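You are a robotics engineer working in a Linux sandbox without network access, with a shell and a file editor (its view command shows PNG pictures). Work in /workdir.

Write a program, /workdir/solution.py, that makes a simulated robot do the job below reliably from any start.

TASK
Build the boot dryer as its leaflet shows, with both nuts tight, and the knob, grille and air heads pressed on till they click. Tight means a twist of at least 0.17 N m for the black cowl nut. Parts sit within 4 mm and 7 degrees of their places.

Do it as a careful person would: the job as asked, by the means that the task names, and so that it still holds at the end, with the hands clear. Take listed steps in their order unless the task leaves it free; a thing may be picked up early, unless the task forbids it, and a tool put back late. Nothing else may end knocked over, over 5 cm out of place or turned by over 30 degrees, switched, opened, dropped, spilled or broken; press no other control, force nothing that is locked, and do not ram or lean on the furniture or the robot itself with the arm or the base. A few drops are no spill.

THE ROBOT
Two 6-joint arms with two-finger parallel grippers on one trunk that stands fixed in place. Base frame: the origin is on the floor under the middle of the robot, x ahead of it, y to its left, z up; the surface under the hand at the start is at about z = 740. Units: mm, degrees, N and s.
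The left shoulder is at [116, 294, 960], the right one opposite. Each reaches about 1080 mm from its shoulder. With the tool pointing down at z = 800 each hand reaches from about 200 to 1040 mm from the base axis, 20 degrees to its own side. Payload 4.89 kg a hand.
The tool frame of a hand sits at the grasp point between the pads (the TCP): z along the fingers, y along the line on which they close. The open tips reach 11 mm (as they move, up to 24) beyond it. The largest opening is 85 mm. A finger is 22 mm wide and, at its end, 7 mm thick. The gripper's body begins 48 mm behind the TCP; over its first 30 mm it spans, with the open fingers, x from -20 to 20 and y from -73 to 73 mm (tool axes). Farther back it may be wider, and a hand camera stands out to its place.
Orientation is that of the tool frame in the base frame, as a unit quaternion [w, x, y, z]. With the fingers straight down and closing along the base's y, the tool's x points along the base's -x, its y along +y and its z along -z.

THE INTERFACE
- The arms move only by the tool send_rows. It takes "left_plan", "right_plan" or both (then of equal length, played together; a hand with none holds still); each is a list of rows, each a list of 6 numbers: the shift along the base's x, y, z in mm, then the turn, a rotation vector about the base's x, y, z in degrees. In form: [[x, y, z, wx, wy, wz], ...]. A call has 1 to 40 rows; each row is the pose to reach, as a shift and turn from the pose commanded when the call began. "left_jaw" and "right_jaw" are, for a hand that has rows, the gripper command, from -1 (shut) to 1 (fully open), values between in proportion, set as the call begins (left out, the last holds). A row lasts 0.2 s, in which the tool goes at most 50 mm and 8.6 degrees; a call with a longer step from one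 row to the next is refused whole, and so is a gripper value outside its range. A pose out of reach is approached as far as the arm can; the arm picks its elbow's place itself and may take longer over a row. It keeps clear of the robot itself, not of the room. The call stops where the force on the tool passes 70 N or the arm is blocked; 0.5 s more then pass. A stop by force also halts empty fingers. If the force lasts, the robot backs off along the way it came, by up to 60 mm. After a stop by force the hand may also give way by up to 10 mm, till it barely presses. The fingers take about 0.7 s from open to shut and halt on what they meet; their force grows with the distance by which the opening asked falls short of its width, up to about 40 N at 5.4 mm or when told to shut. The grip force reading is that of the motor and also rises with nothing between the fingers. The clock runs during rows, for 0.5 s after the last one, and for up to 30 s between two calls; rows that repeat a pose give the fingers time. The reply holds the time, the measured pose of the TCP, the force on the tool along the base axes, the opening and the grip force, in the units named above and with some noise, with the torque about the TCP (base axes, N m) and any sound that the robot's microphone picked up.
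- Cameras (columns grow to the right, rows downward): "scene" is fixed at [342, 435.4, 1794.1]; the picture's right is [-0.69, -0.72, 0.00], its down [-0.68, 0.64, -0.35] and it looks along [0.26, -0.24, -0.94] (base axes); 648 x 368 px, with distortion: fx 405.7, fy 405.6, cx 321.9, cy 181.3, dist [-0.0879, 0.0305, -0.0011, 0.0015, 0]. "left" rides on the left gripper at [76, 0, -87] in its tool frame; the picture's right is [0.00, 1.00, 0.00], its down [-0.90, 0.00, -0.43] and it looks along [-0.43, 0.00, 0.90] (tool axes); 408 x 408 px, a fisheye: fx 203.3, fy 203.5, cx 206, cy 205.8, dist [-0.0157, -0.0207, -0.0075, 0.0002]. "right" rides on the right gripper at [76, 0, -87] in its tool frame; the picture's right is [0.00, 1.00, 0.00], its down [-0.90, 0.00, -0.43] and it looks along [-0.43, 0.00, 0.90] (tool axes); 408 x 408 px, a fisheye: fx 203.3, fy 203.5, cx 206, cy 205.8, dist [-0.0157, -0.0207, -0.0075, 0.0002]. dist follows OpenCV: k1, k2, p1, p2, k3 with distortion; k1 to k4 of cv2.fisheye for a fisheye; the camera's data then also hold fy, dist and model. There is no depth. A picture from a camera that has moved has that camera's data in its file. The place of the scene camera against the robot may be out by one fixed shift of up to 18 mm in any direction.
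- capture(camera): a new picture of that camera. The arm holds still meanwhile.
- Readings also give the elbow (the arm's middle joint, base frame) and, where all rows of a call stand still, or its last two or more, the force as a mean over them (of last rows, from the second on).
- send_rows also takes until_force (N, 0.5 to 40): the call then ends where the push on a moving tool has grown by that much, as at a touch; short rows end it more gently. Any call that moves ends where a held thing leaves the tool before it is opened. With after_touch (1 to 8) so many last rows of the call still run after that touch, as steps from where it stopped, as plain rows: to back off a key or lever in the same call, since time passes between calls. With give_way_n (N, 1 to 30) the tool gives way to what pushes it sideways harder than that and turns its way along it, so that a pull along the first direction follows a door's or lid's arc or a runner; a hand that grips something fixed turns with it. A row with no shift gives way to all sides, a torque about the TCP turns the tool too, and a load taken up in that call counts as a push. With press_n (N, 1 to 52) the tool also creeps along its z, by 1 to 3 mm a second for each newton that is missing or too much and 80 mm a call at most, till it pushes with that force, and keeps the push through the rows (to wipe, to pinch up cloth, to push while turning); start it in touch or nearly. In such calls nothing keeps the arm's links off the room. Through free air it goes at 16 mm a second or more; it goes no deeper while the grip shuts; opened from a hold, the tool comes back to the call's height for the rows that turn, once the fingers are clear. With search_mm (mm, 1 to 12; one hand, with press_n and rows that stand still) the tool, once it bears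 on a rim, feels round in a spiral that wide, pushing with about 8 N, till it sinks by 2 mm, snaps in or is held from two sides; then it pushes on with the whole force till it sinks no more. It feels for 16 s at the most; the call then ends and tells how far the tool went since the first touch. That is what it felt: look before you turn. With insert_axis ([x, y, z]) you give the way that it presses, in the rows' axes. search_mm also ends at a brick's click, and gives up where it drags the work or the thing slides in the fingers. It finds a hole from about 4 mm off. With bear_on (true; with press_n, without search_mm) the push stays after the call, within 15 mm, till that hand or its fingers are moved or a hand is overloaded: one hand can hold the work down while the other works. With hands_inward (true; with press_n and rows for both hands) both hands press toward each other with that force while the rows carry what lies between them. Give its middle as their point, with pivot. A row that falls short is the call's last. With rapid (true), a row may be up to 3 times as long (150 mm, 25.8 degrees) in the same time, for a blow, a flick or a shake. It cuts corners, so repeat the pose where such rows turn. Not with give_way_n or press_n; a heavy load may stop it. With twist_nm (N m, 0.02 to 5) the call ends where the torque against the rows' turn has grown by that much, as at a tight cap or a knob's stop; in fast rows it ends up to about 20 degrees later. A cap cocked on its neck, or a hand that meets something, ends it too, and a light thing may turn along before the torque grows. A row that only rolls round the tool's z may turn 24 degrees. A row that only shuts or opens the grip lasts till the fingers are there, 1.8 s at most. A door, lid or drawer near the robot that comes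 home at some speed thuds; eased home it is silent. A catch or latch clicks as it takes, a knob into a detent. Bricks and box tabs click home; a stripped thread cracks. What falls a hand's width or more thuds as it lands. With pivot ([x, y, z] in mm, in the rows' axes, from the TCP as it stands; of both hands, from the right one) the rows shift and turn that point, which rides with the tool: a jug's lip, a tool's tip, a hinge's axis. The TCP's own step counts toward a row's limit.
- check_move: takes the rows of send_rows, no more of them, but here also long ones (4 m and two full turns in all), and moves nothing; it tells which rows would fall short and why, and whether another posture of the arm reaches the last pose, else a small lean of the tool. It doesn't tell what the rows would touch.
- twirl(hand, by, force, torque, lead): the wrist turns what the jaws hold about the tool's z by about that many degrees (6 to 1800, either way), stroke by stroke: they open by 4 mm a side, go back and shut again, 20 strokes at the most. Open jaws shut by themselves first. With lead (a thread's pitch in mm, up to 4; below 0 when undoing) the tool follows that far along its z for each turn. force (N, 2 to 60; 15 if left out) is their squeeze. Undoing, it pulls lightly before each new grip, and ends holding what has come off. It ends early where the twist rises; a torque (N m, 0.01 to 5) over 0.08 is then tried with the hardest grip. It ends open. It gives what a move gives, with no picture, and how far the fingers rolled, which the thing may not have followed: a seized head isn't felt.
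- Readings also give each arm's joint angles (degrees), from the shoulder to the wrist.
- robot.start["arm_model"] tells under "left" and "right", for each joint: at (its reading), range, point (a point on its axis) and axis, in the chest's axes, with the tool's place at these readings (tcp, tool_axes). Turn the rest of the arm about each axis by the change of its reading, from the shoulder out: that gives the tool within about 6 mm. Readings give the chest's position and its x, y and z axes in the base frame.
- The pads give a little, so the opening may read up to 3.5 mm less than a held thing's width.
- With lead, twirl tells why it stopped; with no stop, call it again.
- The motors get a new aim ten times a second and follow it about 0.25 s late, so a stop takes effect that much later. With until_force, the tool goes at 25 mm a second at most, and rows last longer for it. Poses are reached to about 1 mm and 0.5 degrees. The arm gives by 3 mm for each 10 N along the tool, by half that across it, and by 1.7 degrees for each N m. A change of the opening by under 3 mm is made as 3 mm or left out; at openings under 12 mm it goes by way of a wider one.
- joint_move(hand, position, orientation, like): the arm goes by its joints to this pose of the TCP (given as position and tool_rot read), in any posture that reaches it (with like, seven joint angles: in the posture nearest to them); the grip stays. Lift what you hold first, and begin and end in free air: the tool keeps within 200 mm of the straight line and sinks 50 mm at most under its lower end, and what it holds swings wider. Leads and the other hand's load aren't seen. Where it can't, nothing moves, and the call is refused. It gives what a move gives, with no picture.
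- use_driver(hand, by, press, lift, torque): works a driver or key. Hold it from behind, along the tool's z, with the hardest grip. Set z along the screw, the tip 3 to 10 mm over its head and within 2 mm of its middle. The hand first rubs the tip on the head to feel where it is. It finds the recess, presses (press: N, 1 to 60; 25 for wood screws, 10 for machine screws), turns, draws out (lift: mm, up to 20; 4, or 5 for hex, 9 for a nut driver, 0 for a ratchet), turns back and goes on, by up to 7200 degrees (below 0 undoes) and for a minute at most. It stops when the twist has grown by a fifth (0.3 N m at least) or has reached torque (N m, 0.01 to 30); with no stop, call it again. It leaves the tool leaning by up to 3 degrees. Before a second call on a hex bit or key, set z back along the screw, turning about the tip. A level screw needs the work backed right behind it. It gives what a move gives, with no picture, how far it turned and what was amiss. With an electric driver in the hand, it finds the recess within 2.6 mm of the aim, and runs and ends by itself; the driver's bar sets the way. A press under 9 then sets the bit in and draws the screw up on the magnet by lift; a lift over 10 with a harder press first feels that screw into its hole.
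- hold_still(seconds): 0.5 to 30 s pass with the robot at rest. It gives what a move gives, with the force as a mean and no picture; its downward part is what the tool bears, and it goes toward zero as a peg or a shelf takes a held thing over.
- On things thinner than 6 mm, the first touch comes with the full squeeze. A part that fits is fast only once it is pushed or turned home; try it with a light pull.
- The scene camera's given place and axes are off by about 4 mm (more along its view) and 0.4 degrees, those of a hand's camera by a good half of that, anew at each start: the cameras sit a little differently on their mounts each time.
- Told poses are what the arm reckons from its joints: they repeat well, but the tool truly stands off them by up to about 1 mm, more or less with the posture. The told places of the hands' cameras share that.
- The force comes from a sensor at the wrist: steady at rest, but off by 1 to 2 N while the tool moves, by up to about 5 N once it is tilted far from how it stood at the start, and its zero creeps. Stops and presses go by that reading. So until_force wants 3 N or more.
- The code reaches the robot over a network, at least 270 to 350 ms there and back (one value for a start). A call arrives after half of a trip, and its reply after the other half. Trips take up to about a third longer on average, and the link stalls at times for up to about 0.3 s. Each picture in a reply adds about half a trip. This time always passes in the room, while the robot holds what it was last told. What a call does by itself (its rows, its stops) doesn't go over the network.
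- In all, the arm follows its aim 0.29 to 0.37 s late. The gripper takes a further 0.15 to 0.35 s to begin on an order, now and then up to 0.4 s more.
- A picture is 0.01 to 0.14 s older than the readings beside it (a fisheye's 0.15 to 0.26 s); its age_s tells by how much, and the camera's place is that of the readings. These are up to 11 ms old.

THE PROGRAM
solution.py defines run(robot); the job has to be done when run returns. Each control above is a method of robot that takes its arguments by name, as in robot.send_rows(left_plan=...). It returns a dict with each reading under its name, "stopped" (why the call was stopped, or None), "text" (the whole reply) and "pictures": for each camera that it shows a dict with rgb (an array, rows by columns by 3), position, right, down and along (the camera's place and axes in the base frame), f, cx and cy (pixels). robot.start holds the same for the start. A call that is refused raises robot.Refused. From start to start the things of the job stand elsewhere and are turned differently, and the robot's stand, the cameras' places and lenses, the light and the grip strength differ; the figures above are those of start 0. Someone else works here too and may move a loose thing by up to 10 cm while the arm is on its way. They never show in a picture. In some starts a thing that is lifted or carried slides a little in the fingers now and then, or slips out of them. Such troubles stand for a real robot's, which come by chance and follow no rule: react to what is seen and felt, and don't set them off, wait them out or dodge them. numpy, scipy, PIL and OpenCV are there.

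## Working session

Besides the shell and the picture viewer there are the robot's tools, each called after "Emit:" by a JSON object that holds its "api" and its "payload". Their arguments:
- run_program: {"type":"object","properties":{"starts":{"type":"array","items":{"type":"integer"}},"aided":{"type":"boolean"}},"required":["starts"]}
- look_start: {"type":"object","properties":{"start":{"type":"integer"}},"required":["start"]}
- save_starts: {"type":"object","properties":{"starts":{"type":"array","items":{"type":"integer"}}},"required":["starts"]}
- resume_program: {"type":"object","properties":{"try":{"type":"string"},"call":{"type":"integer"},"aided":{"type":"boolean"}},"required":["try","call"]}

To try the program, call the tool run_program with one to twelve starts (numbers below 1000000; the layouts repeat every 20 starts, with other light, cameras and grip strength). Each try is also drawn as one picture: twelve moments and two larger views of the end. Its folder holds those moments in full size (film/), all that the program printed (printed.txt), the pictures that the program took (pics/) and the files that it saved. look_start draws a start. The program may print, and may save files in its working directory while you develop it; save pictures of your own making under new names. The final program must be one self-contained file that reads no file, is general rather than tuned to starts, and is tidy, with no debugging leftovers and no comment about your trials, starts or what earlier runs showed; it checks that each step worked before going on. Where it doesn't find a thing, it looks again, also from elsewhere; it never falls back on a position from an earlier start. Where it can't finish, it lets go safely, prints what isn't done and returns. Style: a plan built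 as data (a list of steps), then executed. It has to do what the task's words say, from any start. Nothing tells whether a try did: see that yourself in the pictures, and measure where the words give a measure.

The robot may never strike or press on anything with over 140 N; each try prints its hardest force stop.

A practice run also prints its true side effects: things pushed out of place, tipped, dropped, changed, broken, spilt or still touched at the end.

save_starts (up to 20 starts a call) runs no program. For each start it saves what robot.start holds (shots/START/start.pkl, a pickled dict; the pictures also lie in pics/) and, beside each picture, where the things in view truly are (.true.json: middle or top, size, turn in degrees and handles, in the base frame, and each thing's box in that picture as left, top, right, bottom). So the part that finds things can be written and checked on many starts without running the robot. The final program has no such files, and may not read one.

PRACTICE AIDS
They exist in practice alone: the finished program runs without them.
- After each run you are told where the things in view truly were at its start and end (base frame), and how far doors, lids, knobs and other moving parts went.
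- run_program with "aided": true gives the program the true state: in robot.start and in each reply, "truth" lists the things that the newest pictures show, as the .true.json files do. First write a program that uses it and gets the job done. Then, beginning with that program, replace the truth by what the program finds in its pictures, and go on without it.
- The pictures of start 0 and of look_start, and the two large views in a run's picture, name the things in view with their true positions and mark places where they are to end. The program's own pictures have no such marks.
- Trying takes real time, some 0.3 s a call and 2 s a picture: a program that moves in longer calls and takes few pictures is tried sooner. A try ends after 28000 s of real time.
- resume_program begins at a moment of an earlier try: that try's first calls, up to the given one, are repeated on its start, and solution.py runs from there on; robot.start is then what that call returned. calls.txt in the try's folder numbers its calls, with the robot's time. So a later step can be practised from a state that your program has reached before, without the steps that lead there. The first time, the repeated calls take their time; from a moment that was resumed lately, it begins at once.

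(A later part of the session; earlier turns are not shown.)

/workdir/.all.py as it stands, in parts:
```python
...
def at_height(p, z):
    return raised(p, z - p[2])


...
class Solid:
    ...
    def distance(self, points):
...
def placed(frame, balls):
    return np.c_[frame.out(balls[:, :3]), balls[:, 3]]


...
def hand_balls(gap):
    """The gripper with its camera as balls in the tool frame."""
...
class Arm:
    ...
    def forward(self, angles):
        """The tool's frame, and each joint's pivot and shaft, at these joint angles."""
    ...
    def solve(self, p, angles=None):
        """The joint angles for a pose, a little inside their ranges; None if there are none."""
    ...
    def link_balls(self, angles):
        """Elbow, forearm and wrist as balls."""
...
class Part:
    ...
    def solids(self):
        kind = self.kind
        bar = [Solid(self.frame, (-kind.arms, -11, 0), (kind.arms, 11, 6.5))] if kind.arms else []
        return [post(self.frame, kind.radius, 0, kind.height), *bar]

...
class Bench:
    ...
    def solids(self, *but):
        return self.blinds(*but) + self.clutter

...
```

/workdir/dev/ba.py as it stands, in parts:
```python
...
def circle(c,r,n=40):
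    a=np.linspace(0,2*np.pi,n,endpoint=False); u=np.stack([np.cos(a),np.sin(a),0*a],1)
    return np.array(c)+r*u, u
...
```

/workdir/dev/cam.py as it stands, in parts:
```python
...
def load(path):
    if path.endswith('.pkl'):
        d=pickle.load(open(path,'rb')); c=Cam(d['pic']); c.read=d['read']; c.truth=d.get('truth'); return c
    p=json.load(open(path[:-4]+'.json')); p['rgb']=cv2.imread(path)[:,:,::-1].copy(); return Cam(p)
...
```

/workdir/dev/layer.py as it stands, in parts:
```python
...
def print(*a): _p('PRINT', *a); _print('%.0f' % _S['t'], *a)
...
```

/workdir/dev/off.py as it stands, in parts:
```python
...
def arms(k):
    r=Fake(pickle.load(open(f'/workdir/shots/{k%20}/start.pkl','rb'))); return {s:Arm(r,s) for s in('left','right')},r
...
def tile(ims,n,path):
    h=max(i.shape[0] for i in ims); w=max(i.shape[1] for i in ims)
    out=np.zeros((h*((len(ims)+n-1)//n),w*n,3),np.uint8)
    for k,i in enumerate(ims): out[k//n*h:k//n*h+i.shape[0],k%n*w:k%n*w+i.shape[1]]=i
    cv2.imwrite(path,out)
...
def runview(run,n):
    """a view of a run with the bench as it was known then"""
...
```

```bash
cd /workdir && cat dev/layer.py dev/hB.py dev/off.py dev/ed.py; ls runs | tail -30; ls dev
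```

```text
# ================= DEV LAYER
import pickle, time as _time, traceback
_S = {'n': 0, 'truth': [], 't': 0, 'calls': 0}
np.set_printoptions(suppress=True, precision=1, linewidth=200)
_print = print
def _p(*a):
    with open('log.txt', 'a') as f: _print('%6.0f #%d' % (_S['t'], _S['calls']), *a, file=f)
def print(*a): _p('PRINT', *a); _print('%.0f' % _S['t'], *a)
class _Robot:
    def __init__(s, r): s.r = r; s.start = r.start; s.Refused = r.Refused
    def __getattr__(s, name):
        f = getattr(s.r, name)
        def g(**k):
            _S['calls'] += 1
            rep = f(**k); _S['t'] = rep.get('time', _S['t'])
            if rep.get('truth'): _S['truth'] = rep['truth']
            if name == 'capture': _S['rep'] = rep
            o = {a: b for a, b in k.items() if 'plan' not in a and 'jaw' not in a and a != 'camera'}
            if name not in ('capture', 'check_move') and (o or rep.get('stopped') or rep.get('heard')):
                sd = 'right' if 'right_plan' in k else 'left'
                _p('   ', name.replace('send_rows', ''), ' '.join('%s=%s' % (a[:7], b) for a, b in o.items()), 'z', rep[sd + '_position'][2], 'F', rep[sd + '_wrist_force'], 'Mz', rep[sd + '_moment'][2], 'gap', rep[sd + '_finger_gap'], '|', str(rep.get('stopped'))[:90].split(';')[0].replace('the force on the tool changed by as much as was asked','touch'), '|', rep.get('heard'),
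                   {a: b for a, b in rep.items() if not a.startswith(('left', 'right', 'chest', 'stopped')) and a not in ('time', 'text', 'pictures', 'stopped', 'heard', 'truth')} or '')
            if name == 'check_move' and 'would fall short' in rep['text']: _p('    check_move:', rep['text'][:200].replace('\n', ' '))
            return rep
        return g
_look = Arm.look
def _look2(a):
    v = _look(a); rep = _S['rep']; v.n = _S['n']; _S['n'] += 1
    b = _S['builder'].bench
    pickle.dump({'side': a.side, 'pic': rep['pictures'][a.side], 'read': {k: x for k, x in a.reply.items() if k not in ('pictures', 'truth')}, 'truth': rep.get('truth'), 'mount': a.mount, 'call': _S['calls'],
                 'load': a.load and (a.load.kind.name, a.load.frame.origin, a.load.frame.axes),
                 'base': b and (b.base.origin, b.base.axes), 'parts': b and [(p.kind.name, p.frame.origin, p.frame.axes, p.step and PLAN.index(p.step)) for p in b.parts]}, open('v%03d.pkl' % v.n, 'wb'))
    return v
Arm.look = _look2
def _true(part):
    T = [t for t in _S['truth'] if t['name'].endswith(part.kind.name)]
    if not T: return ''
    t = min(T, key=lambda t: math.dist(t['centre'], part.middle))
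    return 'true %s t%s' % (np.array(t['centre']) - part.middle, t.get('tilt'))
def _wrap(cls, name, before=None, after=None):
    if not hasattr(cls, name): return
    f = getattr(cls, name)
    def g(s, *a, **k):
        x = before(s, *a, **k) if before else None
        r = f(s, *a, **k)
        if after: after(s, x, r, *a, **k)
        return r
    setattr(cls, name, g)
_match = match
def match(*a, **k):
    _S['m'] = _match(*a, **k); return _S['m']
_m = lambda: 'm %.2f/%.2f' % _S['m']
_wrap(Builder, '__init__', lambda s, r: _S.update(builder=s))
_wrap(Builder, 'survey', None, lambda s, x, r, *a: _p('survey', s.bench.base.origin, round(s.bench.base.yaw, 1), 'mount', s.arm.mount.round(2), 'missing', [k.name for k in KINDS if s.bench.missing(k)]))
_wrap(Builder, 'install', lambda s, st: _p('STEP', PLAN.index(st), st.kind.name))
_wrap(Builder, 'search', lambda s, *a: _p('  search', [k.name for k in KINDS if s.bench.missing(k)]), lambda s, x, r, *a: _p('  searched', [k.name for k in KINDS if s.bench.missing(k)]))
_wrap(Builder, 'put_down', lambda s: _p('  put down', s.arm.load.kind.name), lambda s, x, r: _p('  laid', s.bench.parts[-1].middle, 'slope %.0f' % s.bench.parts[-1].frame.tilt, 'hand', s.arm.pose))
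_wrap(Builder, 'pick', None, lambda s, x, r, part, lean: _p('  pick', bool(s.arm.load), part.kind.name, part.middle, 'tilt %.0f' % part.frame.tilt, 'hand', s.arm.pose, 'gap', s.arm.gap, _true(part)))
def _ml(s, x, r, view):
    arm = s.arm; part = arm.carried(); pads = [0, 0, tip_reach(arm.gap) - 8]
    _p('  load v%d' % view.n, 'slid', arm.load.frame.out(x.into(pads)) - pads, 'turn', rotvec(arm.load.frame.axes @ x.axes.T), 'm %.2f' % match([view], part.kind.lines_in_hand or part.kind.lines, part.frame)[0], _true(part))
_wrap(Builder, 'measure_load', lambda s, view: s.arm.load.frame, _ml)
_wrap(Builder, 'locate', lambda s, step, view: s.bench.seat(step), lambda s, x, r, step, view: _p('  locate v%d' % view.n, r.origin - x.origin, 'tilt %.1f' % r.tilt, _m()))
_wrap(Builder, 'sighting', None, lambda s, x, r, step, view: _p('  inspect v%d %s score %.2f h %.1f' % (view.n, step.kind.name, *r), _true(s.bench.fitted(step))))
def _u0(b, views): return {p: p.frame for p in b.parts}
def _u1(b, x, r, views):
    if not x: return
    for p in x:
        if p not in b.parts: _p('  GONE', 'v%d' % views[-1].n, p.kind.name, x[p].origin, _true(p))
        elif math.dist(p.frame.origin, x[p].origin) > 4: _p('  JUMP', 'v%d' % views[-1].n, p.kind.name, x[p].origin, p.frame.origin, _true(p))
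    for p in b.parts:
        if p not in x: _p('  FOUND', 'v%d' % views[-1].n, p.kind.name, p.frame.origin, 'tilt %.0f' % p.frame.tilt, _true(p))
_wrap(Bench, 'update', _u0, _u1)
_run = run
def run(robot):
    try: _run(_Robot(robot))
    except Exception: print(traceback.format_exc())
    _p('END cpu %.0f' % _time.process_time())
_wrap(Arm, 'lower', lambda s, *w, **k: s.pose - w[-1], lambda s, x, r, *w, **k: _p('    lower err', x[:2], '->', (s.pose - w[-1])[:3]))
def _turn(B, part):
    for lean in (45, 135, 180):
        if exists(grasps(B.bench, B.arm, part, lean)): break
    B.pick(part, lean); B.put_down(); return B.bench.parts[-1]
def _shots(B, part, flip):
    true = part.frame @ flip; m = part.middle
    for yaw, h in ((0, 110), (100, 110), (-100, 110), (0, 230)):
        try:
            v = B.look_from((pose(m + (0, 0, h + z), yaw + d) for z in (0, 40, 80) for d in (0, 25, -25)), 85)
            with open('labels.txt', 'a') as f: _print(repr((v.n, part.kind.name, true.origin.round(1).tolist(), true.axes.round(4).tolist())), file=f)
        except Trouble as t: _p('no view', t)
    _p('SHOT', part.kind.name, 'slope %.0f' % true.tilt, _true(part))
def _run(robot):
    B = Builder(robot); B.survey()
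    Bench.update = lambda s, v: True
    Builder.measure_load = lambda s, v: None
    for kind in (NUT, KNOB, WHEEL, GRILLE, FILTER, HEAD, LONG_TUBE, CARTRIDGE):
        try:
            part = B.bench.loose(kind)[0]; flip = Frame(np.array([0, 0, kind.height]), rot([180, 0, 0]))
            B.pick(part, 45); B.put_down(); part = B.bench.parts[-1]
            part.frame = part.frame @ flip
            for _ in range(4):
                part = _turn(B, part)
                if part.frame.tilt < 135: _shots(B, part, flip)
                if part.frame.tilt < 45 or (kind.height > 20 and part.frame.tilt < 135): break
        except Trouble as t:
            print('trouble', kind.name, t)
            if B.arm.load and B.arm.holds: B.arm.lower(at_height(B.arm.pose, 750), force=4, step=5)
            B.arm.load = None; B.bench.held = []; B.arm.grip(B.arm.gap + 15); B.arm.move(raised(B.arm.pose, 80))
"""offline loading of saved views"""
import glob,pickle,sys,os,time
src=''.join(open(f).read() for f in sorted(glob.glob('/workdir/src/*.py')))
exec(compile(src,'/workdir/.all.py','exec')); open('/workdir/.all.py','w').write(src)
class Fake:
    def __init__(s,start): s.start=start
def arms(k):
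    r=Fake(pickle.load(open(f'/workdir/shots/{k%20}/start.pkl','rb'))); return {s:Arm(r,s) for s in('left','right')},r
def loadv(path,A):
    d=pickle.load(open(path,'rb')); a=A[d.get('side','left')]; a.note(d['read']); v=View(d['pic'],a); v.truth=d.get('truth'); v.raw=d['pic']['rgb']; v.name=os.path.basename(path); return v
def survey(k):
    A,r=arms(k); st=[View(r.start['pictures'][s],A[s]) for s in A]
    for v,s in zip(st,A): v.raw=r.start['pictures'][s]['rgb']; v.truth=None
    return A,st,[loadv(f'/workdir/data/{k}/s{i}.pkl',A) for i in range(11)]
def truths(vs):
    T={}
    for v in vs:
        for t in v.truth or []: T[(t['name'],tuple(t['centre']))]=t
    return list(T.values())
def tile(ims,n,path):
    h=max(i.shape[0] for i in ims); w=max(i.shape[1] for i in ims)
    out=np.zeros((h*((len(ims)+n-1)//n),w*n,3),np.uint8)
    for k,i in enumerate(ims): out[k//n*h:k//n*h+i.shape[0],k%n*w:k%n*w+i.shape[1]]=i
    cv2.imwrite(path,out)
def show(rgb,gain=220): return np.clip(rgb*gain,0,255).astype(np.uint8)[:,:,::-1].copy()
def calibrated(k):
    A,st,vs=survey(k); o,y,ml,mr=pickle.load(open('/workdir/dev/bases.pkl','rb'))[k]
    A['left'].mount=ml; A['right'].mount=mr
    return A,st,vs,Frame(o,spin(y))
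def plane(views,frame,us,vs,name='smooth',blinds=()):
    P=frame.out(np.stack(np.meshgrid(us,vs,[0.],indexing='ij'),-1)[:,:,0]); T=0;W=1e-6
    for v in views:
        px=v.project(P); w=v.shows(P,px,blinds)*(300/np.linalg.norm(P-v.eye,axis=-1))**4; s=v.sample(name,px)
        if s.ndim==3: w=w[...,None]
        T=T+w*s; W=W+w
    return T/W
def scene(k):
    A,st,vs,B=calibrated(k); o,y=pickle.load(open('/workdir/dev/leaf.pkl','rb'))[k]; Lf=Frame(o,spin(y))
    bl=[Solid(B,(-81,-146,0),(81,146,55)),Solid(B,(24,-132,0),(66,132,83)),Solid(Lf@SHEET,(0,-212,-3),(320,212,1))]
    return A,st,vs,B,Lf,bl
KIND={k.name:k for k in KINDS}
def runview(run,n):
    """a view of a run with the bench as it was known then"""
    k=int(run.split('start')[1]); A,r=arms(k); d=pickle.load(open(f'/workdir/runs/{run}/v{n:03d}.pkl','rb')); a=A[d['side']]
    a.note(d['read']); a.mount=d['mount']; v=View(d['pic'],a); v.raw=d['pic']['rgb']; v.truth=d['truth']; v.n=n
    b=None
    if d['base']:
        b=Bench(Frame(*d['base'])); b.parts=[Part(KIND[n],Frame(o,x),None if s is None or s is False else PLAN[s]) for n,o,x,s in d['parts']]
    if d['load']: a.load=Part(KIND[d['load'][0]],Frame(*d['load'][1:]))
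    v.bench=b; return v
def overlay(v,lines,frame,blinds=(),half=50,z=4,at=None):
    c=v.project(frame.origin[None] if at is None else np.array([at]))[0].round().astype(int); c=np.clip(c,half,408-half)
    im=cv2.resize(show(v.rgb)[c[1]-half:c[1]+half,c[0]-half:c[0]+half],None,fx=z,fy=z,interpolation=cv2.INTER_CUBIC)
    for l in lines:
        for p in l.trace(v,frame,blinds)[1]: cv2.circle(im,tuple(((p-c+half+0.5)*z).astype(int).tolist()),1,(0,255,0),-1)
    return im
def sub(path,a,b,n=1):
    s=open(path).read(); assert a in s,(path,a); open(path,'w').write(s.replace(a,b) if n==0 else s.replace(a,b,n))
def swap(path,start,end,new):
    s=open(path).read(); i=s.index(start); j=s.index(end,i+1) if end else len(s); open(path,'w').write(s[:i]+new+s[j:])
G,A,V,F,T,B,P,U,R=['/workdir/src/'+f for f in ('10_geometry.py','20_arm.py','30_view.py','40_fit.py','50_things.py','60_bench.py','70_planner.py','80_builder.py','90_plan.py')]
L='/workdir/dev/layer.py'
012_start2
012_start3
013_start0
013_start1
013_start2
013_start3
014_start1
014_start10
014_start4
014_start5
014_start6
014_start7
014_start8
014_start9
015_start100
015_start101
015_start103
015_start111
015_start112
015_start113
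015_start114
015_start115
015_start116
015_start117
015_start118
015_start119
016_start102
016_start109
016_start111
016_start118
a.txt
b.txt
ba.py
bases.pkl
cam.py
dbg.py
e1.py
e2.py
e3.py
e4.py
e5.py
e6.py
e7.py
ed.py
hB.py
inhand.py
kin.py
layer.py
leaf.pkl
mv.py
off.py
t1.py
t10.py
t11.py
t12.py
t13.py
t14.py
t15.py
t16.py
t17.py
t18.py
t19.py
t2.py
t20.py
t21.py
t22.py
t23.py
t24.py
t25.py
t26.py
t27.py
t28.py
t29.py
t3.py
t30.py
t31.py
t32.py
t33.py
t34.py
t35.py
t4.py
t5.py
t6.py
t7.py
t8.py
t9.py
v0.pkl
```

```bash
cd /workdir && ls runs/016_start102 | head -80 | tr '\n' ' '; echo; cut -c1-230 runs/016_start102/log.txt | head -60; sed -n 55,105p runs/016_start102/calls.txt | cut -c1-220
```

```text
calls.txt film film.png labels.txt log.txt pics printed.txt solution.py v000.pkl v001.pkl v002.pkl v003.pkl v004.pkl v005.pkl v006.pkl v007.pkl v008.pkl v009.pkl v010.pkl v011.pkl v012.pkl v013.pkl v014.pkl v015.pkl v016.pkl v017.pkl v018.pkl v019.pkl v020.pkl v021.pkl v022.pkl v023.pkl v024.pkl v025.pkl v026.pkl v027.pkl v028.pkl v029.pkl v030.pkl v031.pkl v032.pkl v033.pkl v034.pkl v035.pkl v036.pkl v037.pkl v038.pkl v039.pkl v040.pkl v041.pkl v042.pkl v043.pkl v044.pkl v045.pkl v046.pkl v047.pkl v048.pkl v049.pkl v050.pkl v051.pkl v052.pkl v053.pkl v054.pkl v055.pkl v056.pkl v057.pkl v058.pkl v059.pkl v060.pkl v061.pkl v062.pkl v063.pkl v064.pkl v065.pkl v066.pkl v067.pkl v068.pkl v069.pkl v070.pkl v071.pkl 
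    37 #28 survey [574.7 149.6 739.7] -0.0 mount [-0.5  1.3  1.6 -0.1 -0.  -0.2] missing []
    56 #34      until_f=5 z 766.4 F [0.3, 0.3, 0.2] Mz -0.01 gap 37.2 | None | None 
    56 #34     lower err [-0.3 -0.2] -> [ 0.1  0.1 -0. ]
    58 #35   pick True cowl nut [430.7 304.7 747. ] tilt 0 hand [430.7 304.8 766.5  89.7   0.1  -0.4] gap 24.8 true [0.3 0.3 0. ] t1
    58 #35   put down cowl nut
    65 #40      until_f=4 z 766.2 F [0.6, 0.0, 1.0] Mz -0.01 gap 24.8 | stopped in row 9 (left hand): touch | None 
    65 #40     lower err [-0.2  0.1] -> [0.1 0.4 4.7]
    68 #42   laid [411. 377. 747.] slope 0 hand [410.8 377.1 836.4  75.3   0.4   0. ]
    84 #49      until_f=5 z 763.6 F [-0.5, -1.2, 1.9] Mz -0.15 gap 36.9 | None | None 
    84 #49     lower err [-0.1  0.7] -> [ 0.2 -0.7 -0.1]
    86 #50   pick True cowl nut [411. 377. 747.] tilt 180 hand [415.2 361.1 763.9 -75.1  58.3  15.3] gap 24.8 true [0. 1. 0.] t1
    86 #50   put down cowl nut
   101 #56      until_f=4 z 769.8 F [0.5, 0.3, 2.2] Mz 0.02 gap 24.8 | stopped in row 8 (left hand): touch | None 
   101 #56     lower err [-0.2 -0.3] -> [ 0.  -0.3  5.8]
   105 #58   laid [ 507.4 -165.9  752.5] slope 90 hand [ 511.6 -182.7  839.6  104.9   29.     7.5]
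   141 #78 SHOT cowl nut slope 90 true [ 1.6 -0.1  0.5] t90
   155 #84      until_f=5 z 770.5 F [0.5, -1.0, -1.8] Mz -0.09 gap 37.2 | None | None {'the left forearm leant on something, up to 54 N': '', 'hardest press of base, trunk or arm so far': '54 N'}
   156 #85     lower err [-0.1  0.2] -> [ 0.5 -0.5  5. ]
   156 #85 PRINT trouble cowl nut the hand met something on its way down to the cowl nut
   173 #94      until_f=5 z 768.5 F [0.3, 0.0, 0.3] Mz -0.01 gap 40.4 | None | None {'hardest press of base, trunk or arm so far': '54 N'}
   173 #94     lower err [ 0.1 -0.2] -> [ 0.1 -0.2  0.3]
   174 #95   pick True heat knob [664.3 351.9 749. ] tilt 0 hand [664.4 351.7 768.5 -44.7  -0.3   0.2] gap 28.1 true [-0.3  0.1  0. ] t0
   174 #95   put down heat knob
   185 #101      until_f=4 z 768.1 F [0.1, 0.0, 0.1] Mz 0.0 gap 28.1 | stopped in row 9 (left hand): touch | None {'hardest press of base, trunk or arm so far': '54 N'}
   185 #101     lower err [-0.1 -0.1] -> [-0.2 -0.   4.6]
   188 #103   laid [410.8 378.2 749. ] slope 0 hand [410.9 378.  838.1 -44.8  -0.2  -0.2]
   201 #110      until_f=5 z 763.4 F [0.4, -1.3, 1.8] Mz -0.04 gap 40.0 | None | None {'hardest press of base, trunk or arm so far': '54 N'}
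   201 #110     lower err [-0.7 -0. ] -> [ 0.2  0.5 -0.2]
   203 #111   pick True heat knob [410.8 378.2 749. ] tilt 180 hand [414.7 365.  763.5 -74.9  57.8  15.7] gap 28.1 true [0.2 0.8 0. ] t0
   203 #111   put down heat knob
   215 #117      until_f=4 z 768.2 F [0.4, -0.5, -0.6] Mz -0.06 gap 27.6 | stopped in row 9 (left hand): touch | None {'hardest press of base, trunk or arm so far': '54 N'}
   215 #117     lower err [-0.   0.1] -> [-0.  -0.1  5.5]
   219 #119   laid [442.8 -70.5 754. ] slope 90 hand [439.1 -56.6 838.  -75.4 -29.   -7.8]
   255 #139 SHOT heat knob slope 90 true [ 3.2  1.5 -0. ] t90
   268 #145      until_f=5 z 765.3 F [0.3, -0.9, 1.6] Mz -0.02 gap 40.4 | None | None {'hardest press of base, trunk or arm so far': '54 N'}
   268 #145     lower err [-0.4  0.1] -> [-0.2 -0.3 -0.1]
   270 #146   pick True heat knob [442.8 -70.5 754. ] tilt 90 hand [448.  -91.3 765.5 -75.5  50.4  13.3] gap 27.2 true [-0.8  0.5 -0. ] t89
   270 #146   put down heat knob
   282 #152      until_f=4 z 770.8 F [-0.5, 0.0, 0.5] Mz -0.07 gap 27.2 | stopped in row 9 (left hand): touch | None {'hardest press of base, trunk or arm so far': '54 N'}
   282 #152     lower err [-0.2  0.2] -> [ 0.7 -0.6  5.4]
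   286 #154   laid [410.6 378.1 749. ] slope 0 hand [402.6 369.8 840.9  44.8  26.8 -27.2]
   322 #174 SHOT heat knob slope 180 true [ 0.4 -0.1  0. ] t180
   339 #180      until_f=5 z 765.1 F [0.6, -0.2, 1.0] Mz 0.0 gap 50.4 | None | None {'hardest press of base, trunk or arm so far': '54 N'}
   339 #180     lower err [ 0.1 -0.5] -> [-0.   0.5 -0.1]
   341 #181   pick True fan wheel [ 719.5 -208.6  747. ] tilt 0 hand [ 719.5 -208.1  765.2   44.7    0.1   -0.3] gap 36.9 true [-0.5  0.6  0. ] t0
   341 #181   put down fan wheel
   353 #187      until_f=4 z 765.4 F [0.3, -0.4, 0.7] Mz 0.0 gap 36.9 | stopped in row 9 (left hand): touch | None {'hardest press of base, trunk or arm so far': '54 N'}
   353 #187     lower err [ 0.2 -0.1] -> [ 0.4 -0.2  5.2]
   356 #189   laid [442.4 -70.3 747. ] slope 0 hand [442.6 -70.1 835.7  44.7   0.3  -0. ]
   373 #196      until_f=5 z 763.5 F [-1.6, 0.1, -1.0] Mz -0.14 gap 48.8 | None | None {'hardest press of base, trunk or arm so far': '54 N'}
   373 #196     lower err [0.2 0.1] -> [0.3 0.7 0.4]
   376 #197   pick True fan wheel [442.4 -70.3 747. ] tilt 180 hand [ 432.   -75.8  763.7 -150.    29.8  -52.4] gap 38.0 true [-0.4  0.3  0. ] t0
   376 #197   put down fan wheel
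   385 #202      until_f=4 z 769.1 F [1.3, -0.8, 1.3] Mz -0.1 gap 37.6 | stopped in row 10 (left hand): touch | None {'hardest press of base, trunk or arm so far': '54 N'}
   385 #202     lower err [ 0.1 -0.1] -> [ 0.5 -0.3  3.3]
   388 #204   laid [442.3 -70.5 759. ] slope 90 hand [ 458.9  -66.5  839.1 -164.9   -7.2   28.7]
   427 #224 SHOT fan wheel slope 90 true [  8.7 -30.5  -0. ] t90
   427 #225     check_move: left hand would fall short: row 5, 6, 7 (row 5: the arm would meet the robot's body; short by 1.0 mm and 6.0 degrees; no clear posture reaches the last pose from here; it does with the tool turned by 
   427 #226     check_move: left hand would fall short: row 6, 7, 8 (row 6: the arm would meet the robot's body; short by 12.0 mm and 0.0 degrees; no clear posture reaches the last pose from here; it does with the tool turned by
   440 #232      until_f=5 z 767.1 F [-1.5, 0.7, -0.9] Mz -0.16 gap 50.4 | None | None {'hardest press of base, trunk or arm so far': '54 N'}
55 98.8 s send_rows
56 101.4 s send_rows
57 103.0 s send_rows
58 104.6 s send_rows
59 104.9 s check_move
60 106.8 s send_rows
61 111.2 s send_rows
62 113.0 s send_rows
63 113.4 s capture
64 113.9 s check_move
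65 115.5 s send_rows
66 119.7 s send_rows
67 121.5 s send_rows
68 121.8 s capture
69 122.3 s check_move
70 123.9 s send_rows
71 130.8 s send_rows
72 132.6 s send_rows
73 133.0 s capture
74 133.6 s check_move
75 135.4 s send_rows
76 139.8 s send_rows
77 141.4 s send_rows
78 141.8 s capture
79 142.6 s check_move
80 147.4 s send_rows
81 147.8 s capture
82 150.4 s send_rows
83 150.8 s capture
84 154.8 s send_rows
85 156.2 s send_rows
86 157.8 s send_rows
87 159.4 s send_rows
88 159.9 s check_move
89 161.5 s send_rows
90 165.5 s send_rows
91 165.9 s capture
92 168.3 s send_rows
93 168.6 s capture
94 172.6 s send_rows
95 174.3 s send_rows
96 175.1 s check_move
97 178.7 s send_rows
98 180.6 s send_rows
99 180.9 s capture
100 182.4 s send_rows
101 185.0 s send_rows
102 186.7 s send_rows
103 188.3 s send_rows
104 189.2 s check_move
105 191.0 s send_rows
```

```bash
cd /workdir && cat > dev/t36.py <<'E'
exec(open('/workdir/dev/off.py').read())
np.set_printoptions(suppress=True,precision=1,linewidth=200)
for n in range(11,24):
    v=runview('016_start102',n); d=pickle.load(open(f'/workdir/runs/016_start102/v{n:03d}.pkl','rb'))
    print(n,d['call'],v.arm.pose,v.arm.angles, d['read']['left_elbow'], d['read']['right_position'], d['read']['right_elbow'])
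E
python dev/t36.py; ls runs/016_start102/film runs/016_start102/pics | head -40
```

```text
11 38 [411.1 377.1 796.4  75.3   0.2   0.3] [-15.2   5.5 145.9 151.2  90.2  60.2] [101.2, 424.2, 1383.2] [380.0, -600.2, 1080.3] [-28.1, -300.1, 1358.0]
12 46 [414.6 361.7 930.  -75.1  58.2  15.4] [ 16.6  13.  117.9  88.6 137.8 -39. ] [149.9, 386.0, 1374.0] [380.0, -600.2, 1080.3] [-28.1, -300.1, 1358.0]
13 48 [414.9 362.5 823.8 -75.3  57.9  15.6] [ 16.3  25.5 122.3 105.7 137.6 -39.7] [234.2, 362.0, 1344.0] [380.0, -600.2, 1080.3] [-28.1, -300.1, 1358.0]
14 54 [ 511.7 -182.3  799.3  104.9   29.     7.5] [ 47.3  64.7  38.2  75.9 103.7 155.5] [316.1, 133.0, 1141.9] [380.0, -600.2, 1080.3] [-28.1, -300.1, 1358.0]
15 63 [ 507.1 -166.2  862.    -0.2    0.     0.3] [ 42.1  40.6  76.4 116.7  89.8  41.9] [261.0, 228.8, 1283.0] [380.0, -600.3, 1080.3] [-28.1, -300.1, 1358.0]
16 68 [ 507.4 -165.5  861.9  100.     0.1   -0.1] [ 42.2  40.5  76.7 117.2  90.2 142.2] [259.9, 229.0, 1283.0] [380.0, -600.3, 1080.3] [-28.1, -300.1, 1358.0]
17 73 [ 507.  -165.7  862.7 -100.     0.1   -0.2] [ 42.2  40.4  76.8 117.3  90.1 -57.7] [258.9, 230.0, 1284.0] [380.0, -600.3, 1080.3] [-28.1, -300.1, 1358.0]
18 78 [ 506.9 -165.8  982.4   -0.    -0.3   -0.1] [ 42.1  34.5  68.1 103.   89.9  42.2] [233.8, 253.0, 1309.9] [380.0, -600.2, 1080.3] [-28.1, -300.1, 1358.0]
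19 81 [ 502.8 -145.2  983.   -75.   -50.6  -13.9] [ 29.9  25.5 110.3 178.6  56.1 -31.4] [215.1, 323.1, 1344.2] [380.0, -600.2, 1080.3] [-28.1, -300.1, 1358.0]
20 83 [ 501.9 -145.1  825.2  -75.4  -50.7  -13.3] [ 29.9  44.4 111.8 198.6  55.7 -31.9] [314.0, 266.0, 1263.9] [380.0, -600.2, 1080.3] [-28.1, -300.1, 1358.0]
21 91 [664.3 351.9 930.  -45.2   0.1  -0. ] [ -6.3  20.4  98.  118.5  90.  -51.5] [208.0, 429.0, 1358.0] [379.9, -600.1, 1079.9] [-28.1, -300.1, 1358.0]
22 93 [664.4 351.7 828.4 -45.2   0.1  -0. ] [ -6.2  28.5 103.7 132.3  90.1 -51.5] [262.0, 435.1, 1334.0] [379.8, -600.2, 1079.9] [-28.1, -300.1, 1358.0]
23 99 [410.9 378.1 798.6 -44.8  -0.2  -0.3] [-15.7   4.9 146.2 151.2  89.7 -60.5] [96.9, 422.9, 1382.8] [379.8, -600.2, 1079.9] [-28.1, -300.1, 1358.0]
runs/016_start102/film:
00_0s.png
01_46s.png
02_84s.png
03_113s.png
04_166s.png
05_233s.png
06_332s.png
07_457s.png
08_636s.png
09_751s.png
10_877s.png
11_1006s.png

runs/016_start102/pics:
000_left.json
000_left.png
000_right.json
000_right.png
000_scene.json
000_scene.png
005_left.json
005_left.png
008_left.json
008_left.png
012_left.json
012_left.png
015_left.json
015_left.png
019_left.json
019_left.png
022_left.json
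022_left.png
026_left.json
026_left.png
029_left.json
029_left.png
033_left.json
033_left.png
037_left.json
```

View /workdir/runs/016_start102/film.png

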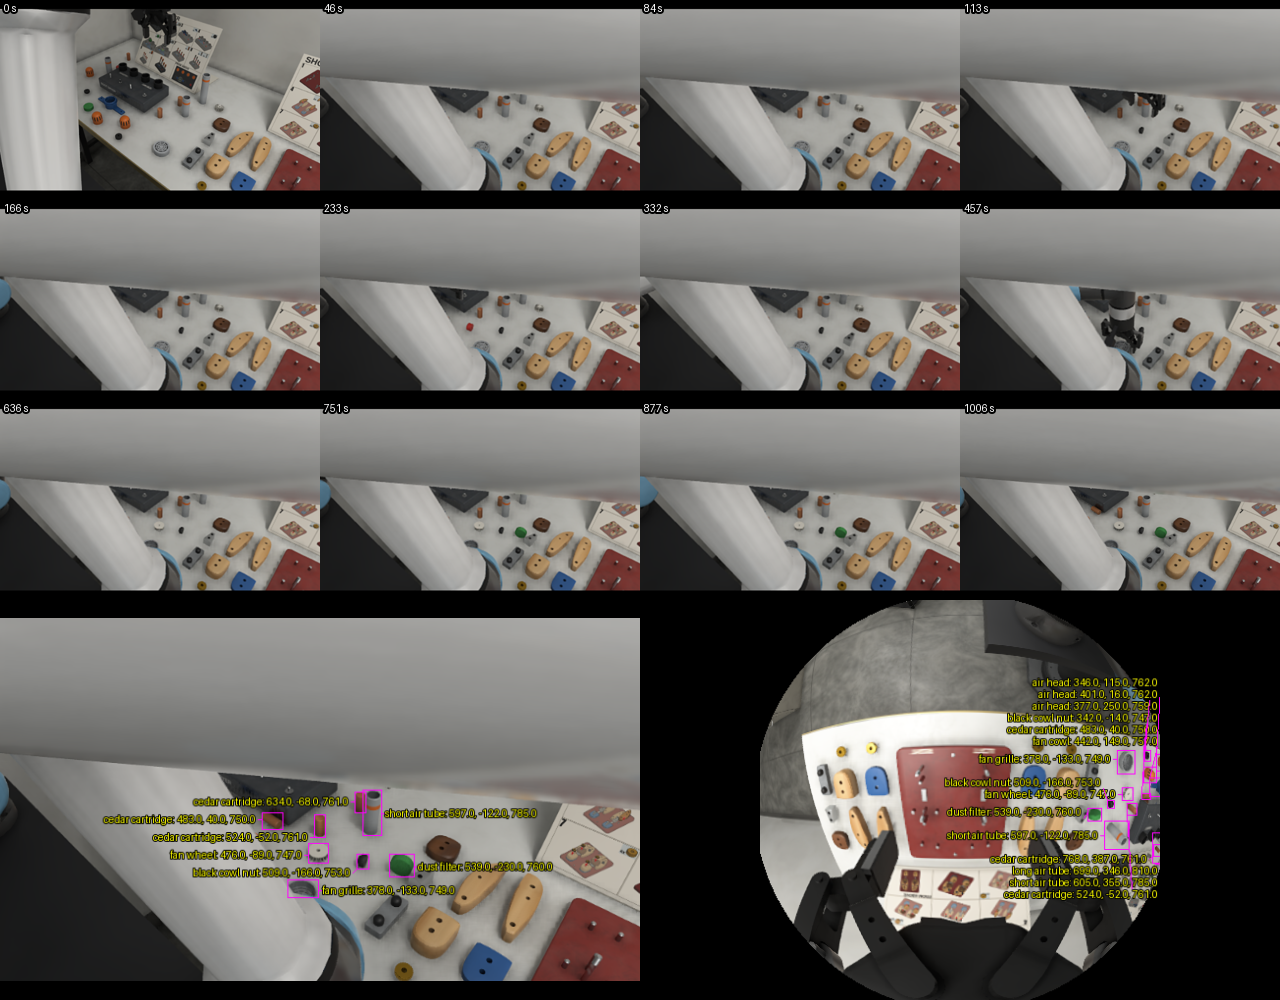

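```bash
cd /workdir && cat > dev/t36.py <<'E'
exec(open('/workdir/dev/off.py').read())
np.set_printoptions(suppress=True,precision=1,linewidth=200)
v=runview('016_start102',20); a=v.arm; b=v.bench
print(a.limits, a.zero); print(a.pivots); print(a.shafts)
for z in (825,790,770,765):
    p=at_height(a.pose,z); q=a.solve(p,a.angles); tool,piv,sh=a.forward(q)
    print(z,q); print(piv)
    balls=a.link_balls(q)
    d=np.array([s.distance(balls[:,:3])-balls[:,3] for s in b.solids()]).min(0)
    print('clear',d, 'table', (balls[:,2]-balls[:,3]).min()-740)
    hb=placed(tool,hand_balls(37))
    D=np.linalg.norm(balls[:11,None,:3]-hb[None,:,:3],axis=-1)-balls[:11,None,3]-hb[None,:,3]; print('self',D.min())
print(b.base.origin,[(p.kind.name,p.frame.origin) for p in b.parts])
E
python dev/t36.py; cat runs/016_start102/pics/000_scene.json | head -30
```

```text
[[-170.  -95.    2.  -66. -170. -175.]
 [ 170.  112.  164.  273.  170.  175.]] [-17.   -7.  117.2 110.2  90.  -17. ]
[[  60.   420.3  960. ]
 [ 100.3  288.3  960. ]
 [  12.9  398.6 1381.9]
 [ 364.7  506.  1246.5]
 [ 401.8  384.6 1246.5]
 [ 497.5  413.7 1146.5]]
[[ 0.   0.  -1. ]
 [-0.3  1.   0. ]
 [-0.3  1.   0. ]
 [ 0.3 -1.   0. ]
 [ 1.   0.3  0. ]
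 [-0.   0.   1. ]]
825 [ 29.9  44.4 111.8 198.6  55.7 -31.9]
[[  60.   420.3  960. ]
 [  -8.8  300.7  960. ]
 [ 314.3  266.  1263.6]
 [ 451.4  187.2  905. ]
 [ 388.1   77.1  905. ]
 [ 472.3  -36.4  911.4]]
clear [418.9 429.1 427.2 436.9 390.  340.1 292.  238.7 184.5 130.3  76.5  72.7  82.5  87.5  84.2  82.2 113.  131.  144.5 114.9] table 120.98514481558936
self 114.06726837417364
790 [ 29.8  49.1 110.8 202.2  55.7 -31.9]
[[  60.   420.3  960. ]
 [  -8.7  300.6  960. ]
 [ 335.1  254.4 1238.4]
 [ 452.2  187.2  870.4]
 [ 389.    77.1  870.4]
 [ 473.2  -36.4  876.7]]
clear [397.9 400.6 398.6 415.9 364.4 314.2 261.  208.1 154.1  99.3  44.8  40.4  52.7  55.2  51.8  49.8  79.1 100.5 113.9  85. ] table 86.40983693643602
self 114.09129451017543
770 [ 29.8  51.8 110.  204.2  55.7 -31.9]
[[  60.   420.3  960. ]
 [  -8.7  300.6  960. ]
 [ 346.2  248.  1222.8]
 [ 452.2  187.2  850.4]
 [ 389.    77.1  850.4]
 [ 473.2  -36.4  856.7]]
clear [382.9 383.6 381.6 400.9 349.3 296.2 243.  190.  135.7  81.2  28.1  22.5  34.4  35.4  33.8  31.8  59.7  84.2  97.4  68.5] table 66.41322674663479
self 114.09115947850634
765 [ 29.8  52.5 109.8 204.6  55.7 -31.9]
[[  60.   420.3  960. ]
 [  -8.7  300.6  960. ]
 [ 348.9  246.5 1218.8]
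 [ 452.1  187.2  845.4]
 [ 389.    77.1  845.4]
 [ 473.2  -36.4  851.7]]
clear [379.1 379.3 377.3 397.1 345.4 291.6 238.5 185.5 131.1  76.8  24.2  18.3  29.4  30.5  29.4  27.4  54.9  80.3  93.5  63.7] table 61.41591120757039
self 114.09111353075215
[574.7 149.6 739.7] [('long air tube', array([ 713.5, -133.2,  740. ])), ('long air tube', array([476.9, 520.2, 740. ])), ('short air tube', array([ 598.8, -122.7,  740. ])), ('short air tube', array([606.4, 355.3, 740. ])), ('air head', array([344.7, 487.1, 740. ])), ('air head', array([531. , 420.8, 740. ])), ('air head', array([402. ,  16.2, 740. ])), ('air head', array([347.1, 114.2, 740. ])), ('cedar cartridge', array([344.5, 300.3, 740. ])), ('cedar cartridge', array([768.8, 386.5, 740. ])), ('cedar cartridge', array([634.9, -68.7, 740. ])), ('cedar cartridge', array([524.7, -52.3, 740. ])), ('fan cowl', array([442.7, 148.9, 740. ])), ('dust filter', array([370.1, 206.6, 740. ])), ('heat knob', array([664.3, 351.9, 740. ])), ('fan wheel', array([ 719.5, -208.6,  740. ])), ('fan grille', array([ 401.3, -165. ,  740. ])), ('cowl nut', array([342.8, -13.9, 740. ])), ('cowl nut', array([ 509.2, -172.7,  752.5]))]
{"position": [13.0, -491.9, 1368.8], "right": [0.6492, -0.7606, 0.0], "down": [-0.4709, -0.4019, -0.7854], "along": [0.5974, 0.5099, -0.619], "f": 460.6, "cx": 321.9, "cy": 181.3, "fy": 460.5, "dist": [-0.0879, 0.0305, -0.0011, 0.0015, 0], "model": "radial", "age_s": 0.021}
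```

```bash
cd /workdir && cat > dev/t37.py <<'E'
exec(open('/workdir/dev/off.py').read())
ims=[]
for k in (0,3,5,7):
    A,r=arms(k); pic=r.start['pictures']['scene']; im=cv2.resize(np.ascontiguousarray(pic['rgb'][:,:,::-1]),None,fx=1.4,fy=1.4)
    Rm=np.array([pic[x] for x in('right','down','along')]); K=np.array([[pic['f'],0,pic['cx']],[0,pic['fy'],pic['cy']],[0,0,1]])
    print(k,pic['position'])
    for a in A.values():
        for b in a.link_balls(a.angles):
            q=Rm@(b[:3]-pic['position'])
            if q[2]<50 or np.hypot(q[0],q[1])/q[2]>1.1: continue
            px=cv2.projectPoints(q[None],np.zeros(3),np.zeros(3),K,np.array(pic['dist'],float))[0].ravel()
            cv2.circle(im,tuple((px*1.4).astype(int).tolist()),int(1.4*pic['f']*b[3]/q[2]),(0,255,0),1)
    ims.append(im)
tile(ims,2,'/workdir/pics/arms.png')
E
python dev/t37.py
```

```text
0 [ 342.   435.4 1794.1]
3 [ 177.   199.5 1790.9]
5 [  79.1  169.2 1779.9]
7 [ 217.8 -579.5 1354. ]
```

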